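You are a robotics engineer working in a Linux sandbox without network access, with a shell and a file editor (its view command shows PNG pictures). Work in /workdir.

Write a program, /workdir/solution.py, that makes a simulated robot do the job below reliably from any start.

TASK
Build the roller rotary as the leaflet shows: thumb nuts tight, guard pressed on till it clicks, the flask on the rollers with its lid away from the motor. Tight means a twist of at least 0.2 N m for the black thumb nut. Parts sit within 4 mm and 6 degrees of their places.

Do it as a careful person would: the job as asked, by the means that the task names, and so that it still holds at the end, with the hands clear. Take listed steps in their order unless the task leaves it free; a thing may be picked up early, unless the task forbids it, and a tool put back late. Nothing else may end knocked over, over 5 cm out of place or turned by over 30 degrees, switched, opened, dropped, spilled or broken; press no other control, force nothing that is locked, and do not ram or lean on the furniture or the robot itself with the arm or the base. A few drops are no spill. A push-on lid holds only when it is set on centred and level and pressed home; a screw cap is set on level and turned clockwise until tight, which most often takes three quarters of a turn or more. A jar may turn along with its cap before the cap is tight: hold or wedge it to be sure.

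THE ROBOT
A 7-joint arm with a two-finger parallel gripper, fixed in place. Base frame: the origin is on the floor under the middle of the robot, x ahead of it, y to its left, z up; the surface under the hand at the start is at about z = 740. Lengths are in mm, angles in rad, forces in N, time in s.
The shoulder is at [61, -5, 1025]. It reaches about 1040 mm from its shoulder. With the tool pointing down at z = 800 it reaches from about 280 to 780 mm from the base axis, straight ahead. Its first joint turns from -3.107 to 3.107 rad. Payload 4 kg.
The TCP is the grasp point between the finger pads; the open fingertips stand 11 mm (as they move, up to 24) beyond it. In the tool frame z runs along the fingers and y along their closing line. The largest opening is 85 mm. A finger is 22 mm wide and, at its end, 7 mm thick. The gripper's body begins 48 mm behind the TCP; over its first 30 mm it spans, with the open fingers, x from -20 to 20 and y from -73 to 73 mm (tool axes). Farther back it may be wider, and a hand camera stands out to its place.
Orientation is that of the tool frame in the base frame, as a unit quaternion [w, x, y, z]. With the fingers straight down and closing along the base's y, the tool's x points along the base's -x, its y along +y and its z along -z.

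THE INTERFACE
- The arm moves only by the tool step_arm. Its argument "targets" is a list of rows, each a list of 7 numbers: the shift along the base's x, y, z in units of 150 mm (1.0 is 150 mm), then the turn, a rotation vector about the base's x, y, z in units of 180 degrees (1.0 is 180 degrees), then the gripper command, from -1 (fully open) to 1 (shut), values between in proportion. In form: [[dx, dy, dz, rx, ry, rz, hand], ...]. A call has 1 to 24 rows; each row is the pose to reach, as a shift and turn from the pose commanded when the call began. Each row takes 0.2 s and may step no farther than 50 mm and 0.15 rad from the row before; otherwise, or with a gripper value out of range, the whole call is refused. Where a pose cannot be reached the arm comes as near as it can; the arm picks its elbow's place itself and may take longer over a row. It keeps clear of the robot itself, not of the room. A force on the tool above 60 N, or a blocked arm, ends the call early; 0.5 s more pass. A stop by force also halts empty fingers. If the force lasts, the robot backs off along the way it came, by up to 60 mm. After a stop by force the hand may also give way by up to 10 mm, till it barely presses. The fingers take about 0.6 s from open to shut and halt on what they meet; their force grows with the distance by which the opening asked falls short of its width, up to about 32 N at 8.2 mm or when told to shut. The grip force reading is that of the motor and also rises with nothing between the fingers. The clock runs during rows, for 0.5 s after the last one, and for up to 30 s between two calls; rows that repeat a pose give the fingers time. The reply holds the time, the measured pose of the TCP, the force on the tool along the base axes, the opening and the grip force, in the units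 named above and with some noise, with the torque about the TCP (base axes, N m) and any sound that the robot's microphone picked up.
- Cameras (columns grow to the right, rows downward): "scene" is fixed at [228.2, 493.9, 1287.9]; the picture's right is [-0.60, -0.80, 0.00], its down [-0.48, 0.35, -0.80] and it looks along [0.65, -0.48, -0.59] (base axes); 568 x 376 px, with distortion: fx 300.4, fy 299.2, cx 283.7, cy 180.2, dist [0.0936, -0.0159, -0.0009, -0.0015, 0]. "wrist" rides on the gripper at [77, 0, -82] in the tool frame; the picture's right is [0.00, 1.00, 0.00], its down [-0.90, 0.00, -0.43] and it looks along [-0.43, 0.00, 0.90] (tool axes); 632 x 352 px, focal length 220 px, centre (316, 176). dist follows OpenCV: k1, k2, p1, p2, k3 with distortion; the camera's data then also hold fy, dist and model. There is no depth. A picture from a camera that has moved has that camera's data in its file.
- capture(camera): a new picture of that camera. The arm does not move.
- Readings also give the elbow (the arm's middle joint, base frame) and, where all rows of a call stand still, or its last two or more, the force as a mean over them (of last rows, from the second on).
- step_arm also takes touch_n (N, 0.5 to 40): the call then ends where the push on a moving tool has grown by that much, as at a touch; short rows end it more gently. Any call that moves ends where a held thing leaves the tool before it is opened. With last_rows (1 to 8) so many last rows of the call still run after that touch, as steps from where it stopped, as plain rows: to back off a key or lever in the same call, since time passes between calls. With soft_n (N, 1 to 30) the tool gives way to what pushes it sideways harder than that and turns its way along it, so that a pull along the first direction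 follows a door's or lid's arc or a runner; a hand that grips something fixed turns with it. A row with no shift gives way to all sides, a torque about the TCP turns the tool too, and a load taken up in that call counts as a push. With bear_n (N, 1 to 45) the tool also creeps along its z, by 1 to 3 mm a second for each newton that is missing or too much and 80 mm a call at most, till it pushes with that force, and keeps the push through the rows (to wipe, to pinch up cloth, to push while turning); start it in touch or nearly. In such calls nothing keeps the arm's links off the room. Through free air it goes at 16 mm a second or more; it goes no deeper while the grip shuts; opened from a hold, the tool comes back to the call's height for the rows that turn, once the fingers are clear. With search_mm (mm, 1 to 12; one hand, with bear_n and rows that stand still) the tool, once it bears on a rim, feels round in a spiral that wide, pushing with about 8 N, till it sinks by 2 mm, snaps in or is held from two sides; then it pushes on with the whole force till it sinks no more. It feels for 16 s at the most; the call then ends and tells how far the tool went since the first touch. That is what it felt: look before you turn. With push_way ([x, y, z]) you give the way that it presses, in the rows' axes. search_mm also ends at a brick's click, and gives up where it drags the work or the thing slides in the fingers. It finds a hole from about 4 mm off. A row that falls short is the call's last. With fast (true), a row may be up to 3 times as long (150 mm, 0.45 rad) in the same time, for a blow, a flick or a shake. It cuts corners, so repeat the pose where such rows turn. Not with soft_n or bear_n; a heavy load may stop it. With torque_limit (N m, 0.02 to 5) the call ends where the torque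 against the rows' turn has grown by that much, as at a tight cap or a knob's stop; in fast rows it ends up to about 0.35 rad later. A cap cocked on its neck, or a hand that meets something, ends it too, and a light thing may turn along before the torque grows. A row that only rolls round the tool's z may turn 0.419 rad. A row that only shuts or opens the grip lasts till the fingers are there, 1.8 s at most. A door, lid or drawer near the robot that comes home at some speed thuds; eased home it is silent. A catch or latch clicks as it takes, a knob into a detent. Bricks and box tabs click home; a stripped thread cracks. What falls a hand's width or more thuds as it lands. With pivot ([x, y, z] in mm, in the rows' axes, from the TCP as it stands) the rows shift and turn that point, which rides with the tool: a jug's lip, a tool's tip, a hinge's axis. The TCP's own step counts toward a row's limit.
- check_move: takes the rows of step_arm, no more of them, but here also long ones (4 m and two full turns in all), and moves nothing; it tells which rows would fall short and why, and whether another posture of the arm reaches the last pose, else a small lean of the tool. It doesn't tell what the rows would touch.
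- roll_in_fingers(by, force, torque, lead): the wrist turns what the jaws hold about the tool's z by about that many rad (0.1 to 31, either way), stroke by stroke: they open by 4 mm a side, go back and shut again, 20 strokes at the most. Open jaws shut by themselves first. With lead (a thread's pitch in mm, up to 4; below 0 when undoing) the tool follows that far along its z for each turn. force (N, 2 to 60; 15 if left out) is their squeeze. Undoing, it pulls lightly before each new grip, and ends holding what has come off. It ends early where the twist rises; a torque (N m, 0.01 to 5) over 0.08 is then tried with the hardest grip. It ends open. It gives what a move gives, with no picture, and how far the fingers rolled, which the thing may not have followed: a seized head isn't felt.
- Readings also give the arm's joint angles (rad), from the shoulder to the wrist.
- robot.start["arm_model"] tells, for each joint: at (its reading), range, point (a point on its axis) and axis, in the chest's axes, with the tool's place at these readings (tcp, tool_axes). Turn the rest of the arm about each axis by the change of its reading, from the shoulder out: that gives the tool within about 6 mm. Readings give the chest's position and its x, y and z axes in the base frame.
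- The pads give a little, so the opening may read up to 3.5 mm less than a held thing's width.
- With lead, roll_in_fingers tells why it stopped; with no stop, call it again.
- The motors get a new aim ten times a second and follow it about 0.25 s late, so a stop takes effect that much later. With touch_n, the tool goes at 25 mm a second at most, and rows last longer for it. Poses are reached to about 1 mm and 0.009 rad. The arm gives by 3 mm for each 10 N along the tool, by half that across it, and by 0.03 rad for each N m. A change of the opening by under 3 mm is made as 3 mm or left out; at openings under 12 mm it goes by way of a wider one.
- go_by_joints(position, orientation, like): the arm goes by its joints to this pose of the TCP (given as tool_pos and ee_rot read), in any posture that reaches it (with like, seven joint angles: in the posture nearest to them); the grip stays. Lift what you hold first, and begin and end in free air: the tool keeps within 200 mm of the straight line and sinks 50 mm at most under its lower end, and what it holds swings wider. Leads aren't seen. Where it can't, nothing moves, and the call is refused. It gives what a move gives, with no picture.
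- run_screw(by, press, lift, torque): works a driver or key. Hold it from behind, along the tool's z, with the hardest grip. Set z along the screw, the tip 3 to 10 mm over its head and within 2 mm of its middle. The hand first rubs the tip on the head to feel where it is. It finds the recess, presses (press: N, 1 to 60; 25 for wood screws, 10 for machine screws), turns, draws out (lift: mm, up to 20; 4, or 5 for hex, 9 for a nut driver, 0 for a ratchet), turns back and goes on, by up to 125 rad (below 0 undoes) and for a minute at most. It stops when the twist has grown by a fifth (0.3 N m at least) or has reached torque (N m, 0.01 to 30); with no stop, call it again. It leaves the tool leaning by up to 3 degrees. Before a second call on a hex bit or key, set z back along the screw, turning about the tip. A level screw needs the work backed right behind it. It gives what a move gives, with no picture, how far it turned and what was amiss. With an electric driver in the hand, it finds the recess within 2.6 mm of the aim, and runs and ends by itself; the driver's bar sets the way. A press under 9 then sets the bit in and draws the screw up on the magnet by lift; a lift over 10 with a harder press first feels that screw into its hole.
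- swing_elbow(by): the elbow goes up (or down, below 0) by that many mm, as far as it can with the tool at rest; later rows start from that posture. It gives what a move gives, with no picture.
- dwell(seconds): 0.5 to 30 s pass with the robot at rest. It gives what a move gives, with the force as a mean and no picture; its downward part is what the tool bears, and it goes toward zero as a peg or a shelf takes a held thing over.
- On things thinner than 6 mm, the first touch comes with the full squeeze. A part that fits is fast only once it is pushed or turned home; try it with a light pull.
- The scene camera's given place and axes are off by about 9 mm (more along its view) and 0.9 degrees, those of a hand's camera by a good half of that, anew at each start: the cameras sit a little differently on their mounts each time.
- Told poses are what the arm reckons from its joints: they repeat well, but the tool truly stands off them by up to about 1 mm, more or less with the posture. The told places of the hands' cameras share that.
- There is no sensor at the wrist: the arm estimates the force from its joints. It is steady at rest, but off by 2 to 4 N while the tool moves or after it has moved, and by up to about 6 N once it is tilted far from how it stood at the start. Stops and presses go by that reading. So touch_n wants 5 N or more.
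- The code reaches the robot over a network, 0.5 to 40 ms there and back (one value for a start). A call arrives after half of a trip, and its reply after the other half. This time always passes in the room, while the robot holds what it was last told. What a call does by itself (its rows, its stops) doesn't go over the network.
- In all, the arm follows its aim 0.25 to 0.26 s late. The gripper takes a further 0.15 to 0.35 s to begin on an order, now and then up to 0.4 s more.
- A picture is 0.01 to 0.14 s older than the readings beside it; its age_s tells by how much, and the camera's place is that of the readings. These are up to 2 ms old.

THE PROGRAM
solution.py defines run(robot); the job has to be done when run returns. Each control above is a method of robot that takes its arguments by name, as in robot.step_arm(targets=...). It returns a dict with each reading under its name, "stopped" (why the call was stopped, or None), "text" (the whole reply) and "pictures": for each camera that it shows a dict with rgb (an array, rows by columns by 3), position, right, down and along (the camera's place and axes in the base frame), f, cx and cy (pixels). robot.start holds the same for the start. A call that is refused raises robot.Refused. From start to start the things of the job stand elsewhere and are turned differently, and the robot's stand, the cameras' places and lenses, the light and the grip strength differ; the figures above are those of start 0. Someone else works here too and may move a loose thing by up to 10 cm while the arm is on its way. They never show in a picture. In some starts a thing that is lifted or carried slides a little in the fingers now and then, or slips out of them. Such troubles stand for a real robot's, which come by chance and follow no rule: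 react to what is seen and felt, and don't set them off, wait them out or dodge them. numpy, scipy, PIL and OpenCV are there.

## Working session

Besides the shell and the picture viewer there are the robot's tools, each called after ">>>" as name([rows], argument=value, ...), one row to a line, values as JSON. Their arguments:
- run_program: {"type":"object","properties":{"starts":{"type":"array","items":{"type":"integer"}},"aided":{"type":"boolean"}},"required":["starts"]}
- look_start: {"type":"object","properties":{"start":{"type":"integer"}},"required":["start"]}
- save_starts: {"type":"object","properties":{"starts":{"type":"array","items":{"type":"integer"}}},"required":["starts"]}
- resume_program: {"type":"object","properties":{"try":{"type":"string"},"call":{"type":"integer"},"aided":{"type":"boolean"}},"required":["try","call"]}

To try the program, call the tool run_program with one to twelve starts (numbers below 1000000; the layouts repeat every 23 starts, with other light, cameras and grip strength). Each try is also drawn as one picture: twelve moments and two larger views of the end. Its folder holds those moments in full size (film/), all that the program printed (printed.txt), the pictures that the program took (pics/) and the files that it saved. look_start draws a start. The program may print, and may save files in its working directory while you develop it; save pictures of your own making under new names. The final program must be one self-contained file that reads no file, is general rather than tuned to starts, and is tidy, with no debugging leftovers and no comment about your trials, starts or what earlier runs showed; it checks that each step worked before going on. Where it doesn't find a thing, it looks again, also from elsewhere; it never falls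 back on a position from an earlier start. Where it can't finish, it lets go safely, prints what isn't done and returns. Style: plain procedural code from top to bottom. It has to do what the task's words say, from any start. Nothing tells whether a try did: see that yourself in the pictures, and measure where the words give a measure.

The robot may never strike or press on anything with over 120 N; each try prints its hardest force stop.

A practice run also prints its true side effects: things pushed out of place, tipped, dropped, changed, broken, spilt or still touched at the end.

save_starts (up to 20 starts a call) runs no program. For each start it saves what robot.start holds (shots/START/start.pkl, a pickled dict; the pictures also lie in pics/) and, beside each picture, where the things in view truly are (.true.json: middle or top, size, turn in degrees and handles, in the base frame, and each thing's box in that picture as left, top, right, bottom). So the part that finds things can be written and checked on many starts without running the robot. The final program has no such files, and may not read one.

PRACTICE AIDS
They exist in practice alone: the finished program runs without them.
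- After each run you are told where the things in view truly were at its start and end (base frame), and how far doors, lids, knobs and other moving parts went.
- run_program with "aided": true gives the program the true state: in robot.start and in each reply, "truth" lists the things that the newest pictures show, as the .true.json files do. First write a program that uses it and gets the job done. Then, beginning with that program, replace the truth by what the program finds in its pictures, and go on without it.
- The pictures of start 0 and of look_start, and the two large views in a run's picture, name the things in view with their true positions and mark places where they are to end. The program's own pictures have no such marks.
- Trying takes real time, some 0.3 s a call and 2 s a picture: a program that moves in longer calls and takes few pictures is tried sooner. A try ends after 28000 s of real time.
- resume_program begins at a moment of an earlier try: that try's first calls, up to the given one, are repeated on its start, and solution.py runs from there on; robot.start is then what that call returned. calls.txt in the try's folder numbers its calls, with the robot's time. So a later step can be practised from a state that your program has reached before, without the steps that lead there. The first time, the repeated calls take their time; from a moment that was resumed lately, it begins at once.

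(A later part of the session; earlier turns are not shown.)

>>> run_program(starts=[236,237,238,239,240,241,242,243,244,245,246])

```text
start 236: the program ran to its end; ended at 1309 s after 350 calls; force stops 0; side effects: none; picture: runs/039_start236/film.png
truly, at the start (base frame, mm): rotary base middle [641.0, -55.0, 780.0], turned 73.0 degrees; drive motor middle [424.0, -200.0, 761.0], turned 77.0 degrees; bearing block middle [456.0, -32.0, 765.0], turned -169.0 degrees; keeper bar middle [647.0, -308.0, 745.0], turned -69.0 degrees; bearing block middle [674.0, -491.0, 765.0], turned -174.0 degrees; keeper bar middle [732.0, -392.0, 745.0], turned 56.0 degrees; blue roller middle [623.0, 151.0, 755.0], turned 176.0 degrees; blue roller middle [478.0, 308.0, 755.0], turned 88.0 degrees; steel flask middle [788.0, 176.0, 767.0], turned 12.0 degrees; black thumb nut middle [365.0, -7.0, 750.0], turned 111.0 degrees; black thumb nut middle [385.0, 61.0, 750.0], turned -148.0 degrees; black thumb nut middle [336.0, -367.0, 750.0], turned -82.0 degrees; black thumb nut middle [527.0, -266.0, 750.0], turned 179.0 degrees; wheel guard middle [542.0, -434.0, 751.0], turned -5.0 degrees
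truly, at the end (base frame, mm): rotary base middle [641.0, -56.0, 780.0], turned 73.0 degrees; drive motor middle [612.0, -148.0, 773.0], turned 73.0 degrees; bearing block middle [628.0, -100.0, 777.0], turned 163.0 degrees; keeper bar middle [627.0, -100.0, 807.0], turned -17.0 degrees; bearing block middle [676.0, 57.0, 777.0], turned 163.0 degrees; keeper bar middle [675.0, 56.0, 807.0], turned -17.0 degrees; blue roller middle [669.0, -37.0, 793.0], turned 73.0 degrees; blue roller middle [629.0, -26.0, 793.0], turned 73.0 degrees; steel flask middle [652.0, -22.0, 826.0], turned 73.0 degrees; black thumb nut middle [717.0, 43.0, 822.0], turned 86.0 degrees; black thumb nut middle [668.0, -113.0, 822.0], turned 157.0 degrees; black thumb nut middle [635.0, 69.0, 822.0], turned -33.0 degrees; black thumb nut middle [586.0, -88.0, 822.0], turned -176.0 degrees; wheel guard middle [619.0, -126.0, 785.0], turned 73.0 degrees; rotary leaflet middle [862.0, -66.0, 873.0], turned -92.0 degrees; roller rest middle [725.0, 273.0, 749.0], turned -77.0 degrees
truly, parts that move: brown gift box lid flap turns from 90 (shut) to 0 (open) degrees: 0 at the start, 0 to 0 on the way, 0 at the end; brown gift box left lid wing turns from 90 (shut) to 0 (open) degrees: 0 at the start, 0 to 0 on the way, 0 at the end; brown gift box lid turns from 90 (shut) to 0 (open) degrees: 0 at the start, 0 to 0 on the way, 0 at the end; brown gift box right lid wing turns from 90 (shut) to 0 (open) degrees: 0 at the start, 0 to 0 on the way, 0 at the end
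Trouble with the motor in its pocket: the motor is not where it was.
Trouble with a roller in its notches: the roller did not come up (stopped in row 6: the held thing left the tool; the commanded pose is now the measured one).
The rotary is built.

start 237: the program ran to its end; ended at 1229 s after 312 calls; force stops 0; side effects: none; picture: runs/039_start237/film.png
truly, at the start (base frame, mm): rotary base middle [661.0, 130.0, 780.0], turned -88.0 degrees; drive motor middle [526.0, -75.0, 761.0], turned -72.0 degrees; bearing block middle [666.0, -78.0, 765.0], turned -1.0 degrees; keeper bar middle [793.0, -174.0, 745.0], turned 2.0 degrees; bearing block middle [691.0, -134.0, 765.0], turned 1.0 degrees; keeper bar middle [727.0, -256.0, 745.0], turned 138.0 degrees; blue roller middle [433.0, 289.0, 755.0], turned 112.0 degrees; blue roller middle [664.0, 402.0, 765.0], turned -94.0 degrees; steel flask middle [793.0, 477.0, 767.0], turned 141.0 degrees; black thumb nut middle [761.0, -32.0, 750.0], turned -46.0 degrees; black thumb nut middle [647.0, -178.0, 750.0], turned 155.0 degrees; black thumb nut middle [586.0, -191.0, 750.0], turned -12.0 degrees; black thumb nut middle [536.0, 85.0, 750.0], turned 63.0 degrees; wheel guard middle [550.0, -322.0, 751.0], turned 126.0 degrees
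truly, at the end (base frame, mm): rotary base middle [661.0, 130.0, 780.0], turned -88.0 degrees; drive motor middle [658.0, 227.0, 773.0], turned -88.0 degrees; bearing block middle [659.0, 177.0, 777.0], turned 2.0 degrees; keeper bar middle [658.0, 177.0, 807.0], turned 2.0 degrees; bearing block middle [665.0, 13.0, 777.0], turned 2.0 degrees; keeper bar middle [665.0, 13.0, 807.0], turned -178.0 degrees; blue roller middle [641.0, 106.0, 793.0], turned -88.0 degrees; blue roller middle [683.0, 106.0, 793.0], turned -88.0 degrees; steel flask middle [662.0, 96.0, 826.0], turned -88.0 degrees; black thumb nut middle [702.0, 178.0, 822.0], turned -49.0 degrees; black thumb nut middle [622.0, 11.0, 822.0], turned 149.0 degrees; black thumb nut middle [708.0, 14.0, 822.0], turned -17.0 degrees; black thumb nut middle [616.0, 175.0, 822.0], turned 44.0 degrees; wheel guard middle [658.0, 204.0, 785.0], turned -87.0 degrees; rotary leaflet middle [906.0, 181.0, 873.0], turned -94.0 degrees; roller rest middle [669.0, 400.0, 749.0], turned -94.0 degrees
truly, parts that move: brown gift box left lid wing turns from 90 (shut) to 0 (open) degrees: 0 at the start, 0 to 0 on the way, 0 at the end; brown gift box lid flap turns from 90 (shut) to 0 (open) degrees: 0 at the start, 0 to 0 on the way, 0 at the end
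The rotary is built.

start 238: the program ran to its end; ended at 1332 s after 351 calls; force stops 0; side effects: none; picture: runs/039_start238/film.png
truly, at the start (base frame, mm): rotary base middle [695.0, 19.0, 780.0], turned -95.0 degrees; drive motor middle [546.0, 112.0, 761.0], turned -52.0 degrees; bearing block middle [495.0, -97.0, 765.0], turned 86.0 degrees; keeper bar middle [723.0, -429.0, 745.0], turned -155.0 degrees; bearing block middle [406.0, -164.0, 765.0], turned 73.0 degrees; keeper bar middle [549.0, -235.0, 745.0], turned -63.0 degrees; blue roller middle [588.0, 304.0, 765.0], turned -95.0 degrees; blue roller middle [649.0, 299.0, 765.0], turned -95.0 degrees; steel flask middle [721.0, 287.0, 780.0], turned -95.0 degrees; black thumb nut middle [479.0, 40.0, 750.0], turned 28.0 degrees; black thumb nut middle [725.0, -211.0, 750.0], turned 122.0 degrees; black thumb nut middle [506.0, 222.0, 750.0], turned 98.0 degrees; black thumb nut middle [636.0, -185.0, 750.0], turned 179.0 degrees; wheel guard middle [554.0, -403.0, 751.0], turned 154.0 degrees; roller rest middle [655.0, 297.0, 749.0], turned -95.0 degrees; rotary leaflet middle [911.0, 86.0, 873.0], turned -92.0 degrees
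truly, at the end (base frame, mm): rotary base middle [695.0, 19.0, 780.0], turned -95.0 degrees; drive motor middle [704.0, 116.0, 773.0], turned -95.0 degrees; bearing block middle [700.0, 66.0, 777.0], turned 175.0 degrees; keeper bar middle [685.0, -98.0, 807.0], turned 175.0 degrees; bearing block middle [685.0, -97.0, 777.0], turned 175.0 degrees; keeper bar middle [699.0, 66.0, 807.0], turned -5.0 degrees; blue roller middle [715.0, -7.0, 793.0], turned -95.0 degrees; blue roller middle [673.0, -4.0, 793.0], turned -95.0 degrees; steel flask middle [693.0, -18.0, 826.0], turned -95.0 degrees; black thumb nut middle [742.0, 62.0, 822.0], turned 14.0 degrees; black thumb nut middle [642.0, -94.0, 822.0], turned 110.0 degrees; black thumb nut middle [728.0, -102.0, 822.0], turned 38.0 degrees; black thumb nut middle [657.0, 69.0, 822.0], turned -179.0 degrees; wheel guard middle [702.0, 92.0, 785.0], turned -95.0 degrees; rotary leaflet middle [911.0, 86.0, 873.0], turned -92.0 degrees; roller rest middle [655.0, 297.0, 749.0], turned -95.0 degrees
truly, parts that move: brown gift box left lid wing turns from 90 (shut) to 0 (open) degrees: 0 at the start, 0 to 0 on the way, 0 at the end; brown gift box lid flap turns from 90 (shut) to 0 (open) degrees: 0 at the start, 0 to 0 on the way, 0 at the end; brown gift box lid turns from 90 (shut) to 0 (open) degrees: 0 at the start, 0 to 0 on the way, 0 at the end
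Trouble with a keeper bar on its studs: the grasp missed the bar.
Trouble with a keeper bar on its studs: no grasp was found for the bar where it lay.
Trouble with a keeper bar on its studs: no grasp was found for the bar where it lay.
Trouble with a keeper bar on its studs: no grasp was found for the bar where it lay.
The rotary is built.

start 239: the program ran to its end; ended at 1210 s after 313 calls; force stops 0; side effects: none; picture: runs/039_start239/film.png
truly, at the start (base frame, mm): rotary base middle [564.0, 47.0, 780.0], turned -89.0 degrees; drive motor middle [543.0, -161.0, 761.0], turned -1.0 degrees; bearing block middle [685.0, -137.0, 765.0], turned -127.0 degrees; keeper bar middle [646.0, -233.0, 745.0], turned 6.0 degrees; bearing block middle [381.0, -172.0, 765.0], turned -96.0 degrees; keeper bar middle [673.0, -318.0, 745.0], turned -51.0 degrees; blue roller middle [354.0, 334.0, 755.0], turned -57.0 degrees; blue roller middle [607.0, 378.0, 765.0], turned -99.0 degrees; steel flask middle [688.0, 273.0, 767.0], turned 131.0 degrees; black thumb nut middle [688.0, 149.0, 750.0], turned -68.0 degrees; black thumb nut middle [403.0, -75.0, 750.0], turned -127.0 degrees; black thumb nut middle [736.0, 71.0, 750.0], turned 82.0 degrees; black thumb nut middle [430.0, 110.0, 750.0], turned -85.0 degrees; wheel guard middle [506.0, -308.0, 751.0], turned 81.0 degrees
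truly, at the end (base frame, mm): rotary base middle [564.0, 47.0, 780.0], turned -89.0 degrees; drive motor middle [563.0, 143.0, 773.0], turned -89.0 degrees; bearing block middle [564.0, 94.0, 777.0], turned -179.0 degrees; keeper bar middle [563.0, 94.0, 807.0], turned 1.0 degrees; bearing block middle [567.0, -69.0, 777.0], turned 1.0 degrees; keeper bar middle [566.0, -70.0, 807.0], turned 1.0 degrees; blue roller middle [587.0, 23.0, 793.0], turned -89.0 degrees; blue roller middle [545.0, 22.0, 793.0], turned -89.0 degrees; steel flask middle [566.0, 13.0, 826.0], turned -89.0 degrees; black thumb nut middle [523.0, -71.0, 822.0], turned -123.0 degrees; black thumb nut middle [521.0, 93.0, 822.0], turned -119.0 degrees; black thumb nut middle [609.0, -69.0, 822.0], turned 7.0 degrees; black thumb nut middle [607.0, 95.0, 822.0], turned -108.0 degrees; wheel guard middle [563.0, 121.0, 785.0], turned -89.0 degrees; rotary leaflet middle [873.0, 68.0, 873.0], turned -90.0 degrees
truly, parts that move: brown gift box lid flap turns from 90 (shut) to 0 (open) degrees: 0 at the start, 0 to 0 on the way, 0 at the end; brown gift box left lid wing turns from 90 (shut) to 0 (open) degrees: 0 at the start, 0 to 0 on the way, 0 at the end
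The rotary is built.

start 240: the program ran to its end; ended at 1314 s after 342 calls; force stops 0; side effects: none; picture: runs/039_start240/film.png
truly, at the start (base frame, mm): rotary base middle [711.0, 12.0, 780.0], turned 77.0 degrees; drive motor middle [538.0, 150.0, 761.0], turned 99.0 degrees; bearing block middle [453.0, -37.0, 765.0], turned 165.0 degrees; keeper bar middle [563.0, -281.0, 745.0], turned 54.0 degrees; bearing block middle [537.0, -187.0, 765.0], turned 6.0 degrees; keeper bar middle [682.0, -394.0, 745.0], turned 71.0 degrees; blue roller middle [602.0, 393.0, 765.0], turned -116.0 degrees; blue roller middle [658.0, 365.0, 765.0], turned -116.0 degrees; steel flask middle [753.0, 392.0, 775.0], turned -130.0 degrees; black thumb nut middle [519.0, -95.0, 750.0], turned 178.0 degrees; black thumb nut middle [403.0, 221.0, 750.0], turned -109.0 degrees; black thumb nut middle [575.0, 78.0, 750.0], turned 32.0 degrees; black thumb nut middle [678.0, -242.0, 750.0], turned -4.0 degrees; wheel guard middle [780.0, -347.0, 751.0], turned 8.0 degrees; roller rest middle [662.0, 361.0, 749.0], turned -116.0 degrees
truly, at the end (base frame, mm): rotary base middle [712.0, 11.0, 780.0], turned 77.0 degrees; drive motor middle [691.0, -84.0, 773.0], turned 77.0 degrees; bearing block middle [738.0, 126.0, 777.0], turned 167.0 degrees; keeper bar middle [701.0, -34.0, 807.0], turned -13.0 degrees; bearing block middle [702.0, -35.0, 777.0], turned -13.0 degrees; keeper bar middle [736.0, 126.0, 807.0], turned 167.0 degrees; blue roller middle [697.0, 40.0, 793.0], turned 77.0 degrees; blue roller middle [738.0, 32.0, 793.0], turned 77.0 degrees; steel flask middle [719.0, 44.0, 826.0], turned 77.0 degrees; black thumb nut middle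 [779.0, 116.0, 822.0], turned 175.0 degrees; black thumb nut middle [695.0, 135.0, 822.0], turned -142.0 degrees; black thumb nut middle [743.0, -44.0, 822.0], turned 14.0 degrees; black thumb nut middle [659.0, -25.0, 822.0], turned -9.0 degrees; wheel guard middle [695.0, -61.0, 785.0], turned 77.0 degrees; rotary leaflet middle [928.0, 52.0, 873.0], turned -90.0 degrees; roller rest middle [664.0, 360.0, 749.0], turned -116.0 degrees
truly, parts that move: brown gift box left lid wing turns from 90 (shut) to 0 (open) degrees: 0 at the start, 0 to 0 on the way, 0 at the end; brown gift box lid flap turns from 90 (shut) to 0 (open) degrees: 0 at the start, 0 to 0 on the way, 0 at the end; brown gift box lid turns from 90 (shut) to 0 (open) degrees: 0 at the start, 0 to 0 on the way, 0 at the end
Trouble with a thumb nut tight: the nut is not where it was.
The rotary is built.

start 241: the program ran to its end; ended at 1271 s after 304 calls; force stops 0; side effects: none; picture: runs/039_start241/film.png
truly, at the start (base frame, mm): rotary base middle [615.0, -56.0, 780.0], turned -85.0 degrees; drive motor middle [451.0, -262.0, 761.0], turned -47.0 degrees; bearing block middle [701.0, -261.0, 765.0], turned 33.0 degrees; keeper bar middle [406.0, -377.0, 745.0], turned -9.0 degrees; bearing block middle [421.0, -171.0, 765.0], turned -168.0 degrees; keeper bar middle [571.0, -264.0, 745.0], turned 25.0 degrees; blue roller middle [532.0, 246.0, 765.0], turned -87.0 degrees; blue roller middle [594.0, 249.0, 765.0], turned -87.0 degrees; steel flask middle [746.0, 301.0, 767.0], turned -98.0 degrees; black thumb nut middle [727.0, -16.0, 750.0], turned 50.0 degrees; black thumb nut middle [374.0, 60.0, 750.0], turned 167.0 degrees; black thumb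 nut middle [400.0, 191.0, 750.0], turned -120.0 degrees; black thumb nut middle [521.0, -381.0, 750.0], turned -98.0 degrees; wheel guard middle [417.0, -38.0, 751.0], turned 101.0 degrees; roller rest middle [599.0, 248.0, 749.0], turned -87.0 degrees
truly, at the end (base frame, mm): rotary base middle [615.0, -56.0, 780.0], turned -85.0 degrees; drive motor middle [606.0, 41.0, 773.0], turned -84.0 degrees; bearing block middle [625.0, -172.0, 777.0], turned 5.0 degrees; keeper bar middle [625.0, -172.0, 807.0], turned 5.0 degrees; bearing block middle [611.0, -9.0, 777.0], turned -175.0 degrees; keeper bar middle [610.0, -9.0, 807.0], turned 5.0 degrees; blue roller middle [639.0, -80.0, 793.0], turned -85.0 degrees; blue roller middle [597.0, -83.0, 793.0], turned -85.0 degrees; steel flask middle [619.0, -93.0, 826.0], turned -85.0 degrees; black thumb nut middle [568.0, -13.0, 822.0], turned 56.0 degrees; black thumb nut middle [654.0, -5.0, 822.0], turned 151.0 degrees; black thumb nut middle [583.0, -176.0, 822.0], turned 164.0 degrees; black thumb nut middle [669.0, -168.0, 822.0], turned -87.0 degrees; wheel guard middle [608.0, 18.0, 785.0], turned -85.0 degrees; rotary leaflet middle [867.0, -16.0, 873.0], turned -90.0 degrees; roller rest middle [601.0, 248.0, 749.0], turned -87.0 degrees
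truly, parts that move: brown gift box lid flap turns from 90 (shut) to 0 (open) degrees: 0 at the start, 0 to 0 on the way, 0 at the end; brown gift box lid turns from 90 (shut) to 0 (open) degrees: 0 at the start, 0 to 0 on the way, 0 at the end
The rotary is built.

start 242: the program ran to its end; ended at 1228 s after 305 calls; force stops 0; side effects: none; picture: runs/039_start242/film.png
truly, at the start (base frame, mm): rotary base middle [654.0, 74.0, 780.0], turned -88.0 degrees; drive motor middle [551.0, -393.0, 761.0], turned -21.0 degrees; bearing block middle [545.0, -35.0, 765.0], turned 93.0 degrees; keeper bar middle [742.0, -130.0, 745.0], turned -171.0 degrees; bearing block middle [816.0, -192.0, 765.0], turned 13.0 degrees; keeper bar middle [611.0, -151.0, 745.0], turned -156.0 degrees; blue roller middle [479.0, 419.0, 755.0], turned -99.0 degrees; blue roller middle [679.0, 398.0, 765.0], turned -97.0 degrees; steel flask middle [769.0, 124.0, 767.0], turned 102.0 degrees; black thumb nut middle [518.0, 53.0, 750.0], turned 77.0 degrees; black thumb nut middle [783.0, 9.0, 750.0], turned 65.0 degrees; black thumb nut middle [470.0, 126.0, 750.0], turned -29.0 degrees; black thumb nut middle [434.0, -222.0, 750.0], turned -47.0 degrees; wheel guard middle [732.0, -284.0, 751.0], turned 176.0 degrees
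truly, at the end (base frame, mm): rotary base middle [654.0, 74.0, 780.0], turned -88.0 degrees; drive motor middle [651.0, 170.0, 773.0], turned -89.0 degrees; bearing block middle [653.0, 121.0, 777.0], turned -179.0 degrees; keeper bar middle [652.0, 121.0, 807.0], turned -178.0 degrees; bearing block middle [658.0, -43.0, 777.0], turned 2.0 degrees; keeper bar middle [656.0, -43.0, 807.0], turned -178.0 degrees; blue roller middle [676.0, 50.0, 793.0], turned -88.0 degrees; blue roller middle [634.0, 49.0, 793.0], turned -88.0 degrees; steel flask middle [656.0, 38.0, 826.0], turned -88.0 degrees; black thumb nut middle [695.0, 122.0, 822.0], turned 71.0 degrees; black thumb nut middle [609.0, 120.0, 822.0], turned 91.0 degrees; black thumb nut middle [614.0, -44.0, 822.0], turned -63.0 degrees; black thumb nut middle [700.0, -42.0, 822.0], turned -38.0 degrees; wheel guard middle [652.0, 148.0, 785.0], turned -89.0 degrees; rotary leaflet middle [923.0, 58.0, 873.0], turned -91.0 degrees; roller rest middle [684.0, 396.0, 749.0], turned -97.0 degrees
truly, parts that move: brown gift box left lid wing turns from 90 (shut) to 0 (open) degrees: 0 at the start, 0 to 0 on the way, 0 at the end; brown gift box lid flap turns from 90 (shut) to 0 (open) degrees: 0 at the start, 0 to 0 on the way, 0 at the end
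The rotary is built.

start 243: the program ran to its end; ended at 1576 s after 569 calls; force stops 0; side effects: none; picture: runs/039_start243/film.png
truly, at the start (base frame, mm): rotary base middle [606.0, 127.0, 780.0], turned -105.0 degrees; drive motor middle [721.0, -250.0, 761.0], turned 82.0 degrees; bearing block middle [538.0, -299.0, 765.0], turned 23.0 degrees; keeper bar middle [598.0, -227.0, 745.0], turned -1.0 degrees; bearing block middle [669.0, -113.0, 765.0], turned -47.0 degrees; keeper bar middle [355.0, -188.0, 745.0], turned 157.0 degrees; blue roller middle [559.0, 420.0, 765.0], turned -90.0 degrees; blue roller middle [348.0, 199.0, 755.0], turned 90.0 degrees; steel flask middle [821.0, 449.0, 767.0], turned -102.0 degrees; black thumb nut middle [627.0, 526.0, 750.0], turned 134.0 degrees; black thumb nut middle [467.0, -180.0, 750.0], turned 104.0 degrees; black thumb nut middle [486.0, -107.0, 750.0], turned -78.0 degrees; black thumb nut middle [407.0, 159.0, 750.0], turned 87.0 degrees; wheel guard middle [367.0, -81.0, 751.0], turned 46.0 degrees
truly, at the end (base frame, mm): rotary base middle [607.0, 127.0, 780.0], turned -105.0 degrees; drive motor middle [633.0, 221.0, 773.0], turned -105.0 degrees; bearing block middle [576.0, 14.0, 777.0], turned -15.0 degrees; keeper bar middle [620.0, 172.0, 807.0], turned 165.0 degrees; bearing block middle [620.0, 172.0, 777.0], turned -15.0 degrees; keeper bar middle [576.0, 14.0, 807.0], turned 165.0 degrees; blue roller middle [620.0, 97.0, 793.0], turned -105.0 degrees; blue roller middle [580.0, 109.0, 793.0], turned -106.0 degrees; steel flask middle [597.0, 92.0, 826.0], turned -105.0 degrees; black thumb nut middle [535.0, 25.0, 822.0], turned 62.0 degrees; black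 thumb nut middle [617.0, 3.0, 822.0], turned 105.0 degrees; black thumb nut middle [578.0, 183.0, 822.0], turned -78.0 degrees; black thumb nut middle [661.0, 161.0, 822.0], turned 45.0 degrees; wheel guard middle [626.0, 198.0, 785.0], turned -105.0 degrees; rotary leaflet middle [844.0, 139.0, 873.0], turned -88.0 degrees; roller rest middle [628.0, 418.0, 749.0], turned -90.0 degrees
truly, parts that move: brown gift box lid flap turns from 90 (shut) to 0 (open) degrees: 0 at the start, 0 to 0 on the way, 0 at the end; brown gift box right lid wing turns from 90 (shut) to 0 (open) degrees: 0 at the start, 0 to 0 on the way, 0 at the end; brown gift box left lid wing turns from 90 (shut) to 0 (open) degrees: 0 at the start, 0 to 0 on the way, 0 at the end; brown gift box lid turns from 90 (shut) to 0 (open) degrees: 0 at the start, 0 to 0 on the way, 0 at the end
Trouble with a bearing block on its studs: the block slipped out of the fingers.
Trouble with the guard clicked on: the arm was stopped on its way (stopped in row 18: the held thing left the tool; the commanded pose is now the measured one).
Trouble with the guard clicked on: the guard did not click.
Trouble with the guard clicked on: the guard did not click.
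Trouble with the guard clicked on: the guard did not click.
Trouble with the guard clicked on: the guard did not click.
Trouble with the guard clicked on: the guard did not click.
Trouble with the guard clicked on: the guard did not click.
The rotary is built.

start 244: the program ran to its end; ended at 1355 s after 346 calls; force stops 0; side effects: none; picture: runs/039_start244/film.png
truly, at the start (base frame, mm): rotary base middle [708.0, 112.0, 780.0], turned -91.0 degrees; drive motor middle [516.0, -60.0, 761.0], turned 90.0 degrees; bearing block middle [556.0, 155.0, 765.0], turned -150.0 degrees; keeper bar middle [796.0, -202.0, 745.0], turned -179.0 degrees; bearing block middle [731.0, -121.0, 765.0], turned -15.0 degrees; keeper bar middle [520.0, -223.0, 745.0], turned -8.0 degrees; blue roller middle [557.0, 423.0, 765.0], turned -78.0 degrees; blue roller middle [617.0, 436.0, 765.0], turned -78.0 degrees; steel flask middle [753.0, 459.0, 767.0], turned 89.0 degrees; black thumb nut middle [552.0, 267.0, 750.0], turned -34.0 degrees; black thumb nut middle [807.0, 252.0, 750.0], turned 154.0 degrees; black thumb nut middle [606.0, 85.0, 750.0], turned 30.0 degrees; black thumb nut middle [581.0, -39.0, 750.0], turned -56.0 degrees; wheel guard middle [594.0, -131.0, 751.0], turned -136.0 degrees
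truly, at the end (base frame, mm): rotary base middle [708.0, 112.0, 780.0], turned -91.0 degrees; drive motor middle [710.0, 209.0, 773.0], turned -92.0 degrees; bearing block middle [709.0, 159.0, 777.0], turned 178.0 degrees; keeper bar middle [709.0, 159.0, 807.0], turned 178.0 degrees; bearing block middle [705.0, -5.0, 777.0], turned -1.0 degrees; keeper bar middle [705.0, -5.0, 807.0], turned -2.0 degrees; blue roller middle [728.0, 86.0, 793.0], turned -92.0 degrees; blue roller middle [686.0, 87.0, 793.0], turned -92.0 degrees; steel flask middle [707.0, 76.0, 826.0], turned -92.0 degrees; black thumb nut middle [748.0, -7.0, 822.0], turned -93.0 degrees; black thumb nut middle [662.0, -4.0, 822.0], turned 116.0 degrees; black thumb nut middle [752.0, 157.0, 822.0], turned 8.0 degrees; black thumb nut middle [666.0, 160.0, 822.0], turned -32.0 degrees; wheel guard middle [710.0, 185.0, 785.0], turned -91.0 degrees; rotary leaflet middle [961.0, 198.0, 873.0], turned -84.0 degrees; roller rest middle [622.0, 435.0, 749.0], turned -78.0 degrees
truly, parts that move: brown gift box left lid wing turns from 90 (shut) to 0 (open) degrees: 0 at the start, 0 to 0 on the way, 0 at the end; brown gift box left back ear turns from 90 (shut) to 0 (open) degrees: 0 at the start, 0 to 0 on the way, 0 at the end; brown gift box lid flap turns from 90 (shut) to 0 (open) degrees: 0 at the start, 0 to 0 on the way, 0 at the end
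Trouble with a roller in its notches: no grasp was found for the roller where it lay.
The rotary is built.

start 245: the program ran to its end; ended at 1416 s after 342 calls; force stops 0; side effects: none; picture: runs/039_start245/film.png
truly, at the start (base frame, mm): rotary base middle [708.0, 160.0, 780.0], turned -90.0 degrees; drive motor middle [512.0, 13.0, 761.0], turned 54.0 degrees; bearing block middle [618.0, -92.0, 765.0], turned 73.0 degrees; keeper bar middle [707.0, -167.0, 745.0], turned -131.0 degrees; bearing block middle [659.0, -293.0, 765.0], turned -58.0 degrees; keeper bar middle [779.0, -59.0, 745.0], turned -42.0 degrees; blue roller middle [655.0, 464.0, 765.0], turned -88.0 degrees; blue roller middle [518.0, 506.0, 755.0], turned -96.0 degrees; steel flask middle [747.0, 349.0, 767.0], turned -170.0 degrees; black thumb nut middle [459.0, 200.0, 750.0], turned -122.0 degrees; black thumb nut middle [546.0, -73.0, 750.0], turned -101.0 degrees; black thumb nut middle [803.0, 278.0, 750.0], turned 36.0 degrees; black thumb nut middle [546.0, 101.0, 750.0], turned -64.0 degrees; wheel guard middle [378.0, -21.0, 751.0], turned 83.0 degrees; brown gift box lid flap middle [723.0, -420.0, 741.0], turned to 0.0 degrees (shut 90.0, open 0.0); brown gift box left lid wing middle [622.0, -509.0, 741.0], turned to 0.0 degrees (shut 90.0, open 0.0)
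truly, at the end (base frame, mm): rotary base middle [708.0, 160.0, 780.0], turned -90.0 degrees; drive motor middle [708.0, 257.0, 773.0], turned -90.0 degrees; bearing block middle [708.0, 207.0, 777.0], turned 0.0 degrees; keeper bar middle [707.0, 43.0, 807.0], turned 180.0 degrees; bearing block middle [708.0, 43.0, 777.0], turned 0.0 degrees; keeper bar middle [707.0, 207.0, 807.0], turned 0.0 degrees; blue roller middle [687.0, 135.0, 793.0], turned -90.0 degrees; blue roller middle [729.0, 135.0, 793.0], turned -90.0 degrees; steel flask middle [708.0, 127.0, 826.0], turned -90.0 degrees; black thumb nut middle [665.0, 43.0, 822.0], turned -156.0 degrees; black thumb nut middle [751.0, 43.0, 822.0], turned -108.0 degrees; black thumb nut middle [751.0, 207.0, 822.0], turned 12.0 degrees; black thumb nut middle [665.0, 207.0, 822.0], turned -86.0 degrees; wheel guard middle [708.0, 234.0, 785.0], turned -90.0 degrees; rotary leaflet middle [966.0, 144.0, 873.0], turned -94.0 degrees; roller rest middle [722.0, 465.0, 749.0], turned -88.0 degrees
truly, parts that move: brown gift box lid flap turns from 90 (shut) to 0 (open) degrees: 0 at the start, 0 to 0 on the way, 0 at the end; brown gift box left lid wing turns from 90 (shut) to 0 (open) degrees: 0 at the start, 0 to 0 on the way, 0 at the end; brown gift box left back ear turns from 90 (shut) to 0 (open) degrees: 0 at the start, 0 to 0 on the way, 0 at the end
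Trouble with a roller in its notches: no grasp was found for the roller where it lay.
Trouble with a thumb nut tight: the nut is not where it was.
The rotary is built.

start 246: the program ran to its end; ended at 1748 s after 532 calls; force stops 0; side effects: none; picture: runs/039_start246/film.png
truly, at the start (base frame, mm): rotary base middle [608.0, 110.0, 780.0], turned -90.0 degrees; drive motor middle [718.0, -20.0, 761.0], turned -120.0 degrees; bearing block middle [544.0, -309.0, 765.0], turned 60.0 degrees; keeper bar middle [683.0, -168.0, 745.0], turned 146.0 degrees; bearing block middle [428.0, 9.0, 765.0], turned 61.0 degrees; keeper bar middle [401.0, -103.0, 745.0], turned 140.0 degrees; blue roller middle [545.0, 425.0, 765.0], turned -100.0 degrees; blue roller middle [606.0, 414.0, 765.0], turned -100.0 degrees; steel flask middle [448.0, 333.0, 767.0], turned 70.0 degrees; black thumb nut middle [717.0, 146.0, 750.0], turned -39.0 degrees; black thumb nut middle [550.0, -174.0, 750.0], turned 150.0 degrees; black thumb nut middle [502.0, 129.0, 750.0], turned 138.0 degrees; black thumb nut middle [504.0, -44.0, 750.0], turned 13.0 degrees; wheel guard middle [366.0, -227.0, 751.0], turned -173.0 degrees
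truly, at the end (base frame, mm): rotary base middle [608.0, 110.0, 780.0], turned -90.0 degrees; drive motor middle [608.0, 208.0, 773.0], turned -90.0 degrees; bearing block middle [607.0, -6.0, 777.0], turned 180.0 degrees; keeper bar middle [607.0, 158.0, 807.0], turned 180.0 degrees; bearing block middle [608.0, 157.0, 777.0], turned 0.0 degrees; keeper bar middle [607.0, -6.0, 807.0], turned 180.0 degrees; blue roller middle [629.0, 85.0, 793.0], turned -90.0 degrees; blue roller middle [587.0, 85.0, 793.0], turned -90.0 degrees; steel flask middle [608.0, 75.0, 826.0], turned -90.0 degrees; black thumb nut middle [565.0, -7.0, 822.0], turned -74.0 degrees; black thumb nut middle [651.0, -7.0, 822.0], turned 141.0 degrees; black thumb nut middle [651.0, 157.0, 822.0], turned 135.0 degrees; black thumb nut middle [565.0, 157.0, 822.0], turned -107.0 degrees; wheel guard middle [608.0, 184.0, 785.0], turned -90.0 degrees; rotary leaflet middle [871.0, 100.0, 873.0], turned -89.0 degrees; roller rest middle [610.0, 412.0, 749.0], turned -100.0 degrees
truly, parts that move: brown gift box left lid wing turns from 90 (shut) to 0 (open) degrees: 0 at the start, 0 to 0 on the way, 0 at the end; brown gift box lid flap turns from 90 (shut) to 0 (open) degrees: 0 at the start, 0 to 0 on the way, 0 at the end
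Trouble with a thumb nut tight: the nut did not come up (stopped in row 6: the held thing left the tool; the commanded pose is now the measured one).
Trouble with the guard clicked on: the arm was stopped on its way (stopped in row 9: the held thing left the tool; the commanded pose is now the measured one).
Trouble with the guard clicked on: the guard is not where it was.
Trouble with the guard clicked on: the guard is not where it was.
Trouble with the guard clicked on: the guard is not where it was.
Trouble with the guard clicked on: the guard is not where it was.
Trouble with the guard clicked on: the guard is not where it was.
Trouble with the guard clicked on: the guard is not where it was.
Trouble with the guard clicked on: the guard is not where it was.
Trouble with the guard clicked on: the guard is not where it was.
Trouble with the guard clicked on: the guard is not where it was.
The rotary is built.
```

```bash
cd /workdir && ls && wc -l src/*.py solution.py && cmp solution.py dev/final_038.py && echo same && cat runs/039_start243/printed.txt && echo ---- && cat runs/039_start246/printed.txt
```

```text
build.py
dev
pics
runs
shots
solution.py
src
start0
   174 src/a_geom.py
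   129 src/b_parts.py
   176 src/c_vision.py
   123 src/d_arm.py
   313 src/e_find.py
   235 src/f_plan.py
   146 src/g_look.py
   227 src/h_handle.py
   194 src/i_job.py
  1715 solution.py
  3432 total
same
Trouble with a bearing block on its studs: the block slipped out of the fingers.
Trouble with the guard clicked on: the arm was stopped on its way (stopped in row 18: the held thing left the tool; the commanded pose is now the measured one).
Trouble with the guard clicked on: the guard did not click.
Trouble with the guard clicked on: the guard did not click.
Trouble with the guard clicked on: the guard did not click.
Trouble with the guard clicked on: the guard did not click.
Trouble with the guard clicked on: the guard did not click.
Trouble with the guard clicked on: the guard did not click.
The rotary is built.
----
Trouble with a thumb nut tight: the nut did not come up (stopped in row 6: the held thing left the tool; the commanded pose is now the measured one).
Trouble with the guard clicked on: the arm was stopped on its way (stopped in row 9: the held thing left the tool; the commanded pose is now the measured one).
Trouble with the guard clicked on: the guard is not where it was.
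Trouble with the guard clicked on: the guard is not where it was.
Trouble with the guard clicked on: the guard is not where it was.
Trouble with the guard clicked on: the guard is not where it was.
Trouble with the guard clicked on: the guard is not where it was.
Trouble with the guard clicked on: the guard is not where it was.
Trouble with the guard clicked on: the guard is not where it was.
Trouble with the guard clicked on: the guard is not where it was.
Trouble with the guard clicked on: the guard is not where it was.
The rotary is built.
```

```bash
cd /workdir && cat src/i_job.py
```

```text
# ---------------------------------------------------------------- the job

NUT_TORQUES = 0.4, 0.3  # N m, well over what counts as tight; the second is for fingers that slip at the first
NUT_PITCH = 1.25  # mm a turn
MOST_PRESS = 54  # N on the guard
TRIES = 14  # for one step


def step(what, kind, place, rise, most_lean=16, drop=0.0, push=2.0, slack=4.0, finish=None):
    """One step of the leaflet: where on the base a part belongs, how it is brought there, and what is then done to it.

    It comes straight down over rise, with the tool leaning by most_lean at most, to drop over its place. The hand aims
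    deeper than that by push; if it stops higher by more than slack, the part has caught on something.
    """
    return SimpleNamespace(what=what, kind=kind, place=place, rise=rise, most_lean=most_lean, drop=drop, push=push,
                           slack=slack, finish=finish, part=None, no_grasp=False)


def steps():
    """The leaflet's steps in their order."""
    across = Z * 90 * DEG
    return [
        step("the motor in its pocket", "motor", pose((POCKET_X, 0, PLATE_TOP + 21)), 16),
        *(step("a bearing block on its studs", "block", pose((x, 0, PLATE_TOP), across), 74) for x in STUD_XS),
        *(step("a roller in its notches", "roller", pose((24.7, side * ROLLER_Y, ROLLER_Z)), 22) for side in BOTH),
        *(step("a keeper bar on its studs", "bar", pose((x, 0, 67), across), 21, drop=3, push=0) for x in STUD_XS),
        *(step("a thumb nut tight", "nut", pose((x, side * STUD_Y, 72)), 8, 4.5, drop=8, push=6, slack=3.5, finish=tighten)
          for x in STUD_XS for side in BOTH),
        step("the guard clicked on", "guard", pose((CLIP_X, 0, PLATE_TOP)), 76, 10, drop=3, slack=2, finish=press_home),
        step("the flask on the rollers", "flask", pose((34.8, 0, ROLLER_Z + 32.7)), 20, 45),
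    ]


def is_seated(part, seat, views, leeway=1.0):
    """Whether the pictures show a part in its seat; those from afar need more leeway."""
    goal, middle = now.base.at @ seat.place, SHAPES[part.kind].corners.mean(0)
    at, likeness = refine(part.kind, goal, views, [2, 2, 2, 0.03, 0.03, 0.03], (6, 4, 3, 2, 2), part)
    off, turned = np.linalg.norm(apply(at, middle) - apply(goal, middle)), np.linalg.norm(turn_between(goal, at))
    trace("seated", part.kind, apply(inverse(goal) @ at, middle) - middle, turned / DEG, likeness, truly(part.kind, seat.place))
    in_place = likeness > 0.42 / leeway ** 2 and off < 3.8 * leeway and turned < 4.5 * DEG * leeway
    return in_place and not is_flipped(part, at, views)


def mark_done(part, seat):
    part.at, part.done = now.base.at @ seat.place, True


def check_seated(part, seat):
    view = look()
    check_base(view)
    if not is_seated(part, seat, [view]):
        part.done = False
        raise Trouble(f"the {part.kind} is not seen in its seat")
    mark_done(part, seat)


def set_in(part, seat):
    """Put a part in its seat; a nut, on the first turn of its thread."""
    put = bring(part, seat)
    if part.kind == "nut":
        mark_done(part, seat)
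        now.held, seat.turned = None, FIRST_TWIST
    else:
        let_go(put.opening)
        check_seated(part, seat)


def tighten(part, seat):
    """Run a nut down its stud till it has twice withstood the torque, centring the fingers on it anew for each round."""
    hold, withstood = inverse(pose(Z * (10 + fingertip(26))) @ DOWN), 0

    def height():
        return seat.drop - seat.turned * NUT_PITCH / (2 * np.pi)

    set_opening(38)
    for _ in range(9):
        tool = nearest_alike("nut", seat_pose(seat, max(height(), 0)), now.tool @ hold) @ inverse(hold)
        if distance(now.tool, tool) > 20:
            travel(drawn_in(shifted(tool, 35 * Z)))
        trace("centre", (tool - now.tool)[:3, 3])
        slide(tool, 8)
        note(now.robot.roll_in_fingers(by=31, force=20, torque=NUT_TORQUES[height() < -3], lead=NUT_PITCH))
        seat.turned += now.reply["fingers rolled"]
        trace("roll", seat.turned, now.reply["strokes"], readings())
        stop = now.reply["stopped"] or ""
        if "nothing" in stop:
            part.done = False
            raise Trouble("the nut came off its stud")
        withstood += "torque asked for" in stop
        if withstood == 2:
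            break
    else:
        raise Trouble("the nut did not come tight")
    let_go(46)
    view = look()
    check_base(view)
    if not is_seated(part, seat, [view]) and height() > 2:
        raise Trouble("the nut stuck before it was down")


def press_home(part, seat):
    """Press on the guard's roof with the shut fingers, a little harder each time, till it clicks."""
    if "snap" not in now.heard:
        set_opening(0)
        roof = now.base.at @ seat.place @ pose(Z * (66 + fingertip(0)))
        tools = [roof @ turn @ DOWN for turn in turns_about(Z, 4)]
        tool = min(tools, key=lambda t: np.linalg.norm(turn_between(now.tool, t)))
        travel(shifted(tool, 25 * Z))
        slide(shifted(tool, -5 * Z), 3, touch_n=6)
        while "snap" not in now.heard and np.linalg.norm(now.reply["force"]) < MOST_PRESS:
            give_way = np.multiply(now.reply["force"], (0.08, 0.08, 0))
            if now.aim[2, 3] < tool[2, 3] - 60 or not slide(shifted(now.aim, give_way - 2 * Z)):
                break
            trace("press", now.tool[2, 3] - tool[2, 3], readings())
        slide(shifted(tool, 50 * Z))
        set_opening(85)
        check_seated(part, seat)
    if "snap" not in now.heard:
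        raise Trouble("the guard did not click")


def recover(part, seat):
    """After a trouble: free the hand and find out where the part now is."""
    free_hand()
    place = part.at[:3, 3]
    views = views_round(place)
    if not part.done and part.kind != "nut" and distance(part.at, now.base.at @ seat.place) < 80:
        if follow_base(views, 24, 6) and is_seated(part, seat, views):
            mark_done(part, seat)
    unsure = part.kind == "nut" or not best_views(views, SHAPES[part.kind], part.at, 1, part)
    if unsure and not part.done:
        forget(part)  # its supposed place is hidden, or it is a nut, which looks much the same turned over
    take_stock(views, window_round(place))


def do_step(seat):
    now.heard = ""
    for attempt in range(TRIES):
        try:
            if attempt and seat.part:
                recover(seat.part, seat)
            if not (seat.part and seat.part.done):
                seat.part = loose_part(seat.kind)
                set_in(seat.part, seat)
            if seat.finish:
                seat.finish(seat.part, seat)
            return
        except (Trouble, now.robot.Refused) as trouble:
            trace("TROUBLE", trouble)
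            print(f"Trouble with {seat.what}: {trouble}.")
    raise Trouble(f"{seat.what} was tried {TRIES} times")


def inspect(seats):
    """Look the rotary over, from more places if need be. Gives the steps whose parts are not seen in their seats."""
    set_opening(85)
    for along in (0, 80, -80):
        if seats:
            views = views_round(apply(now.base.at, X * along))
            follow_base(views, 110, 30)
            seats = [seat for seat in seats if not is_seated(seat.part, seat, views, 1.35)]
    return seats


def give_up():
    """Let go safely: on a free patch of the table or, where the arm can't get there, on what lies below."""
    try:
        free_hand()
    except (Trouble, now.robot.Refused):
        slide(shifted(now.aim, Z * (TABLE - now.aim[2, 3])), 10, touch_n=6)
        let_go(85)


def begin(robot):
    now.robot, now.grip, now.held, now.heard = robot, -1.0, None, ""
    now.lens, now.calibrated, now.mounts, now.things = pose(), False, [], []
    now.scan_shifts = itertools.cycle(SCAN_SHIFTS)
    note(robot.start)


def run(robot):
    begin(robot)
    seats = steps()
    left = list(seats)
    try:
        survey()
        while left:
            do_step(left[0])
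            left.pop(0)
        left = inspect(seats)
    except (Trouble, robot.Refused) as trouble:
        print(f"Stopped: {trouble}.")
        give_up()
    print(f"Not done: {'; '.join(seat.what for seat in left)}." if left else "The rotary is built.")
```

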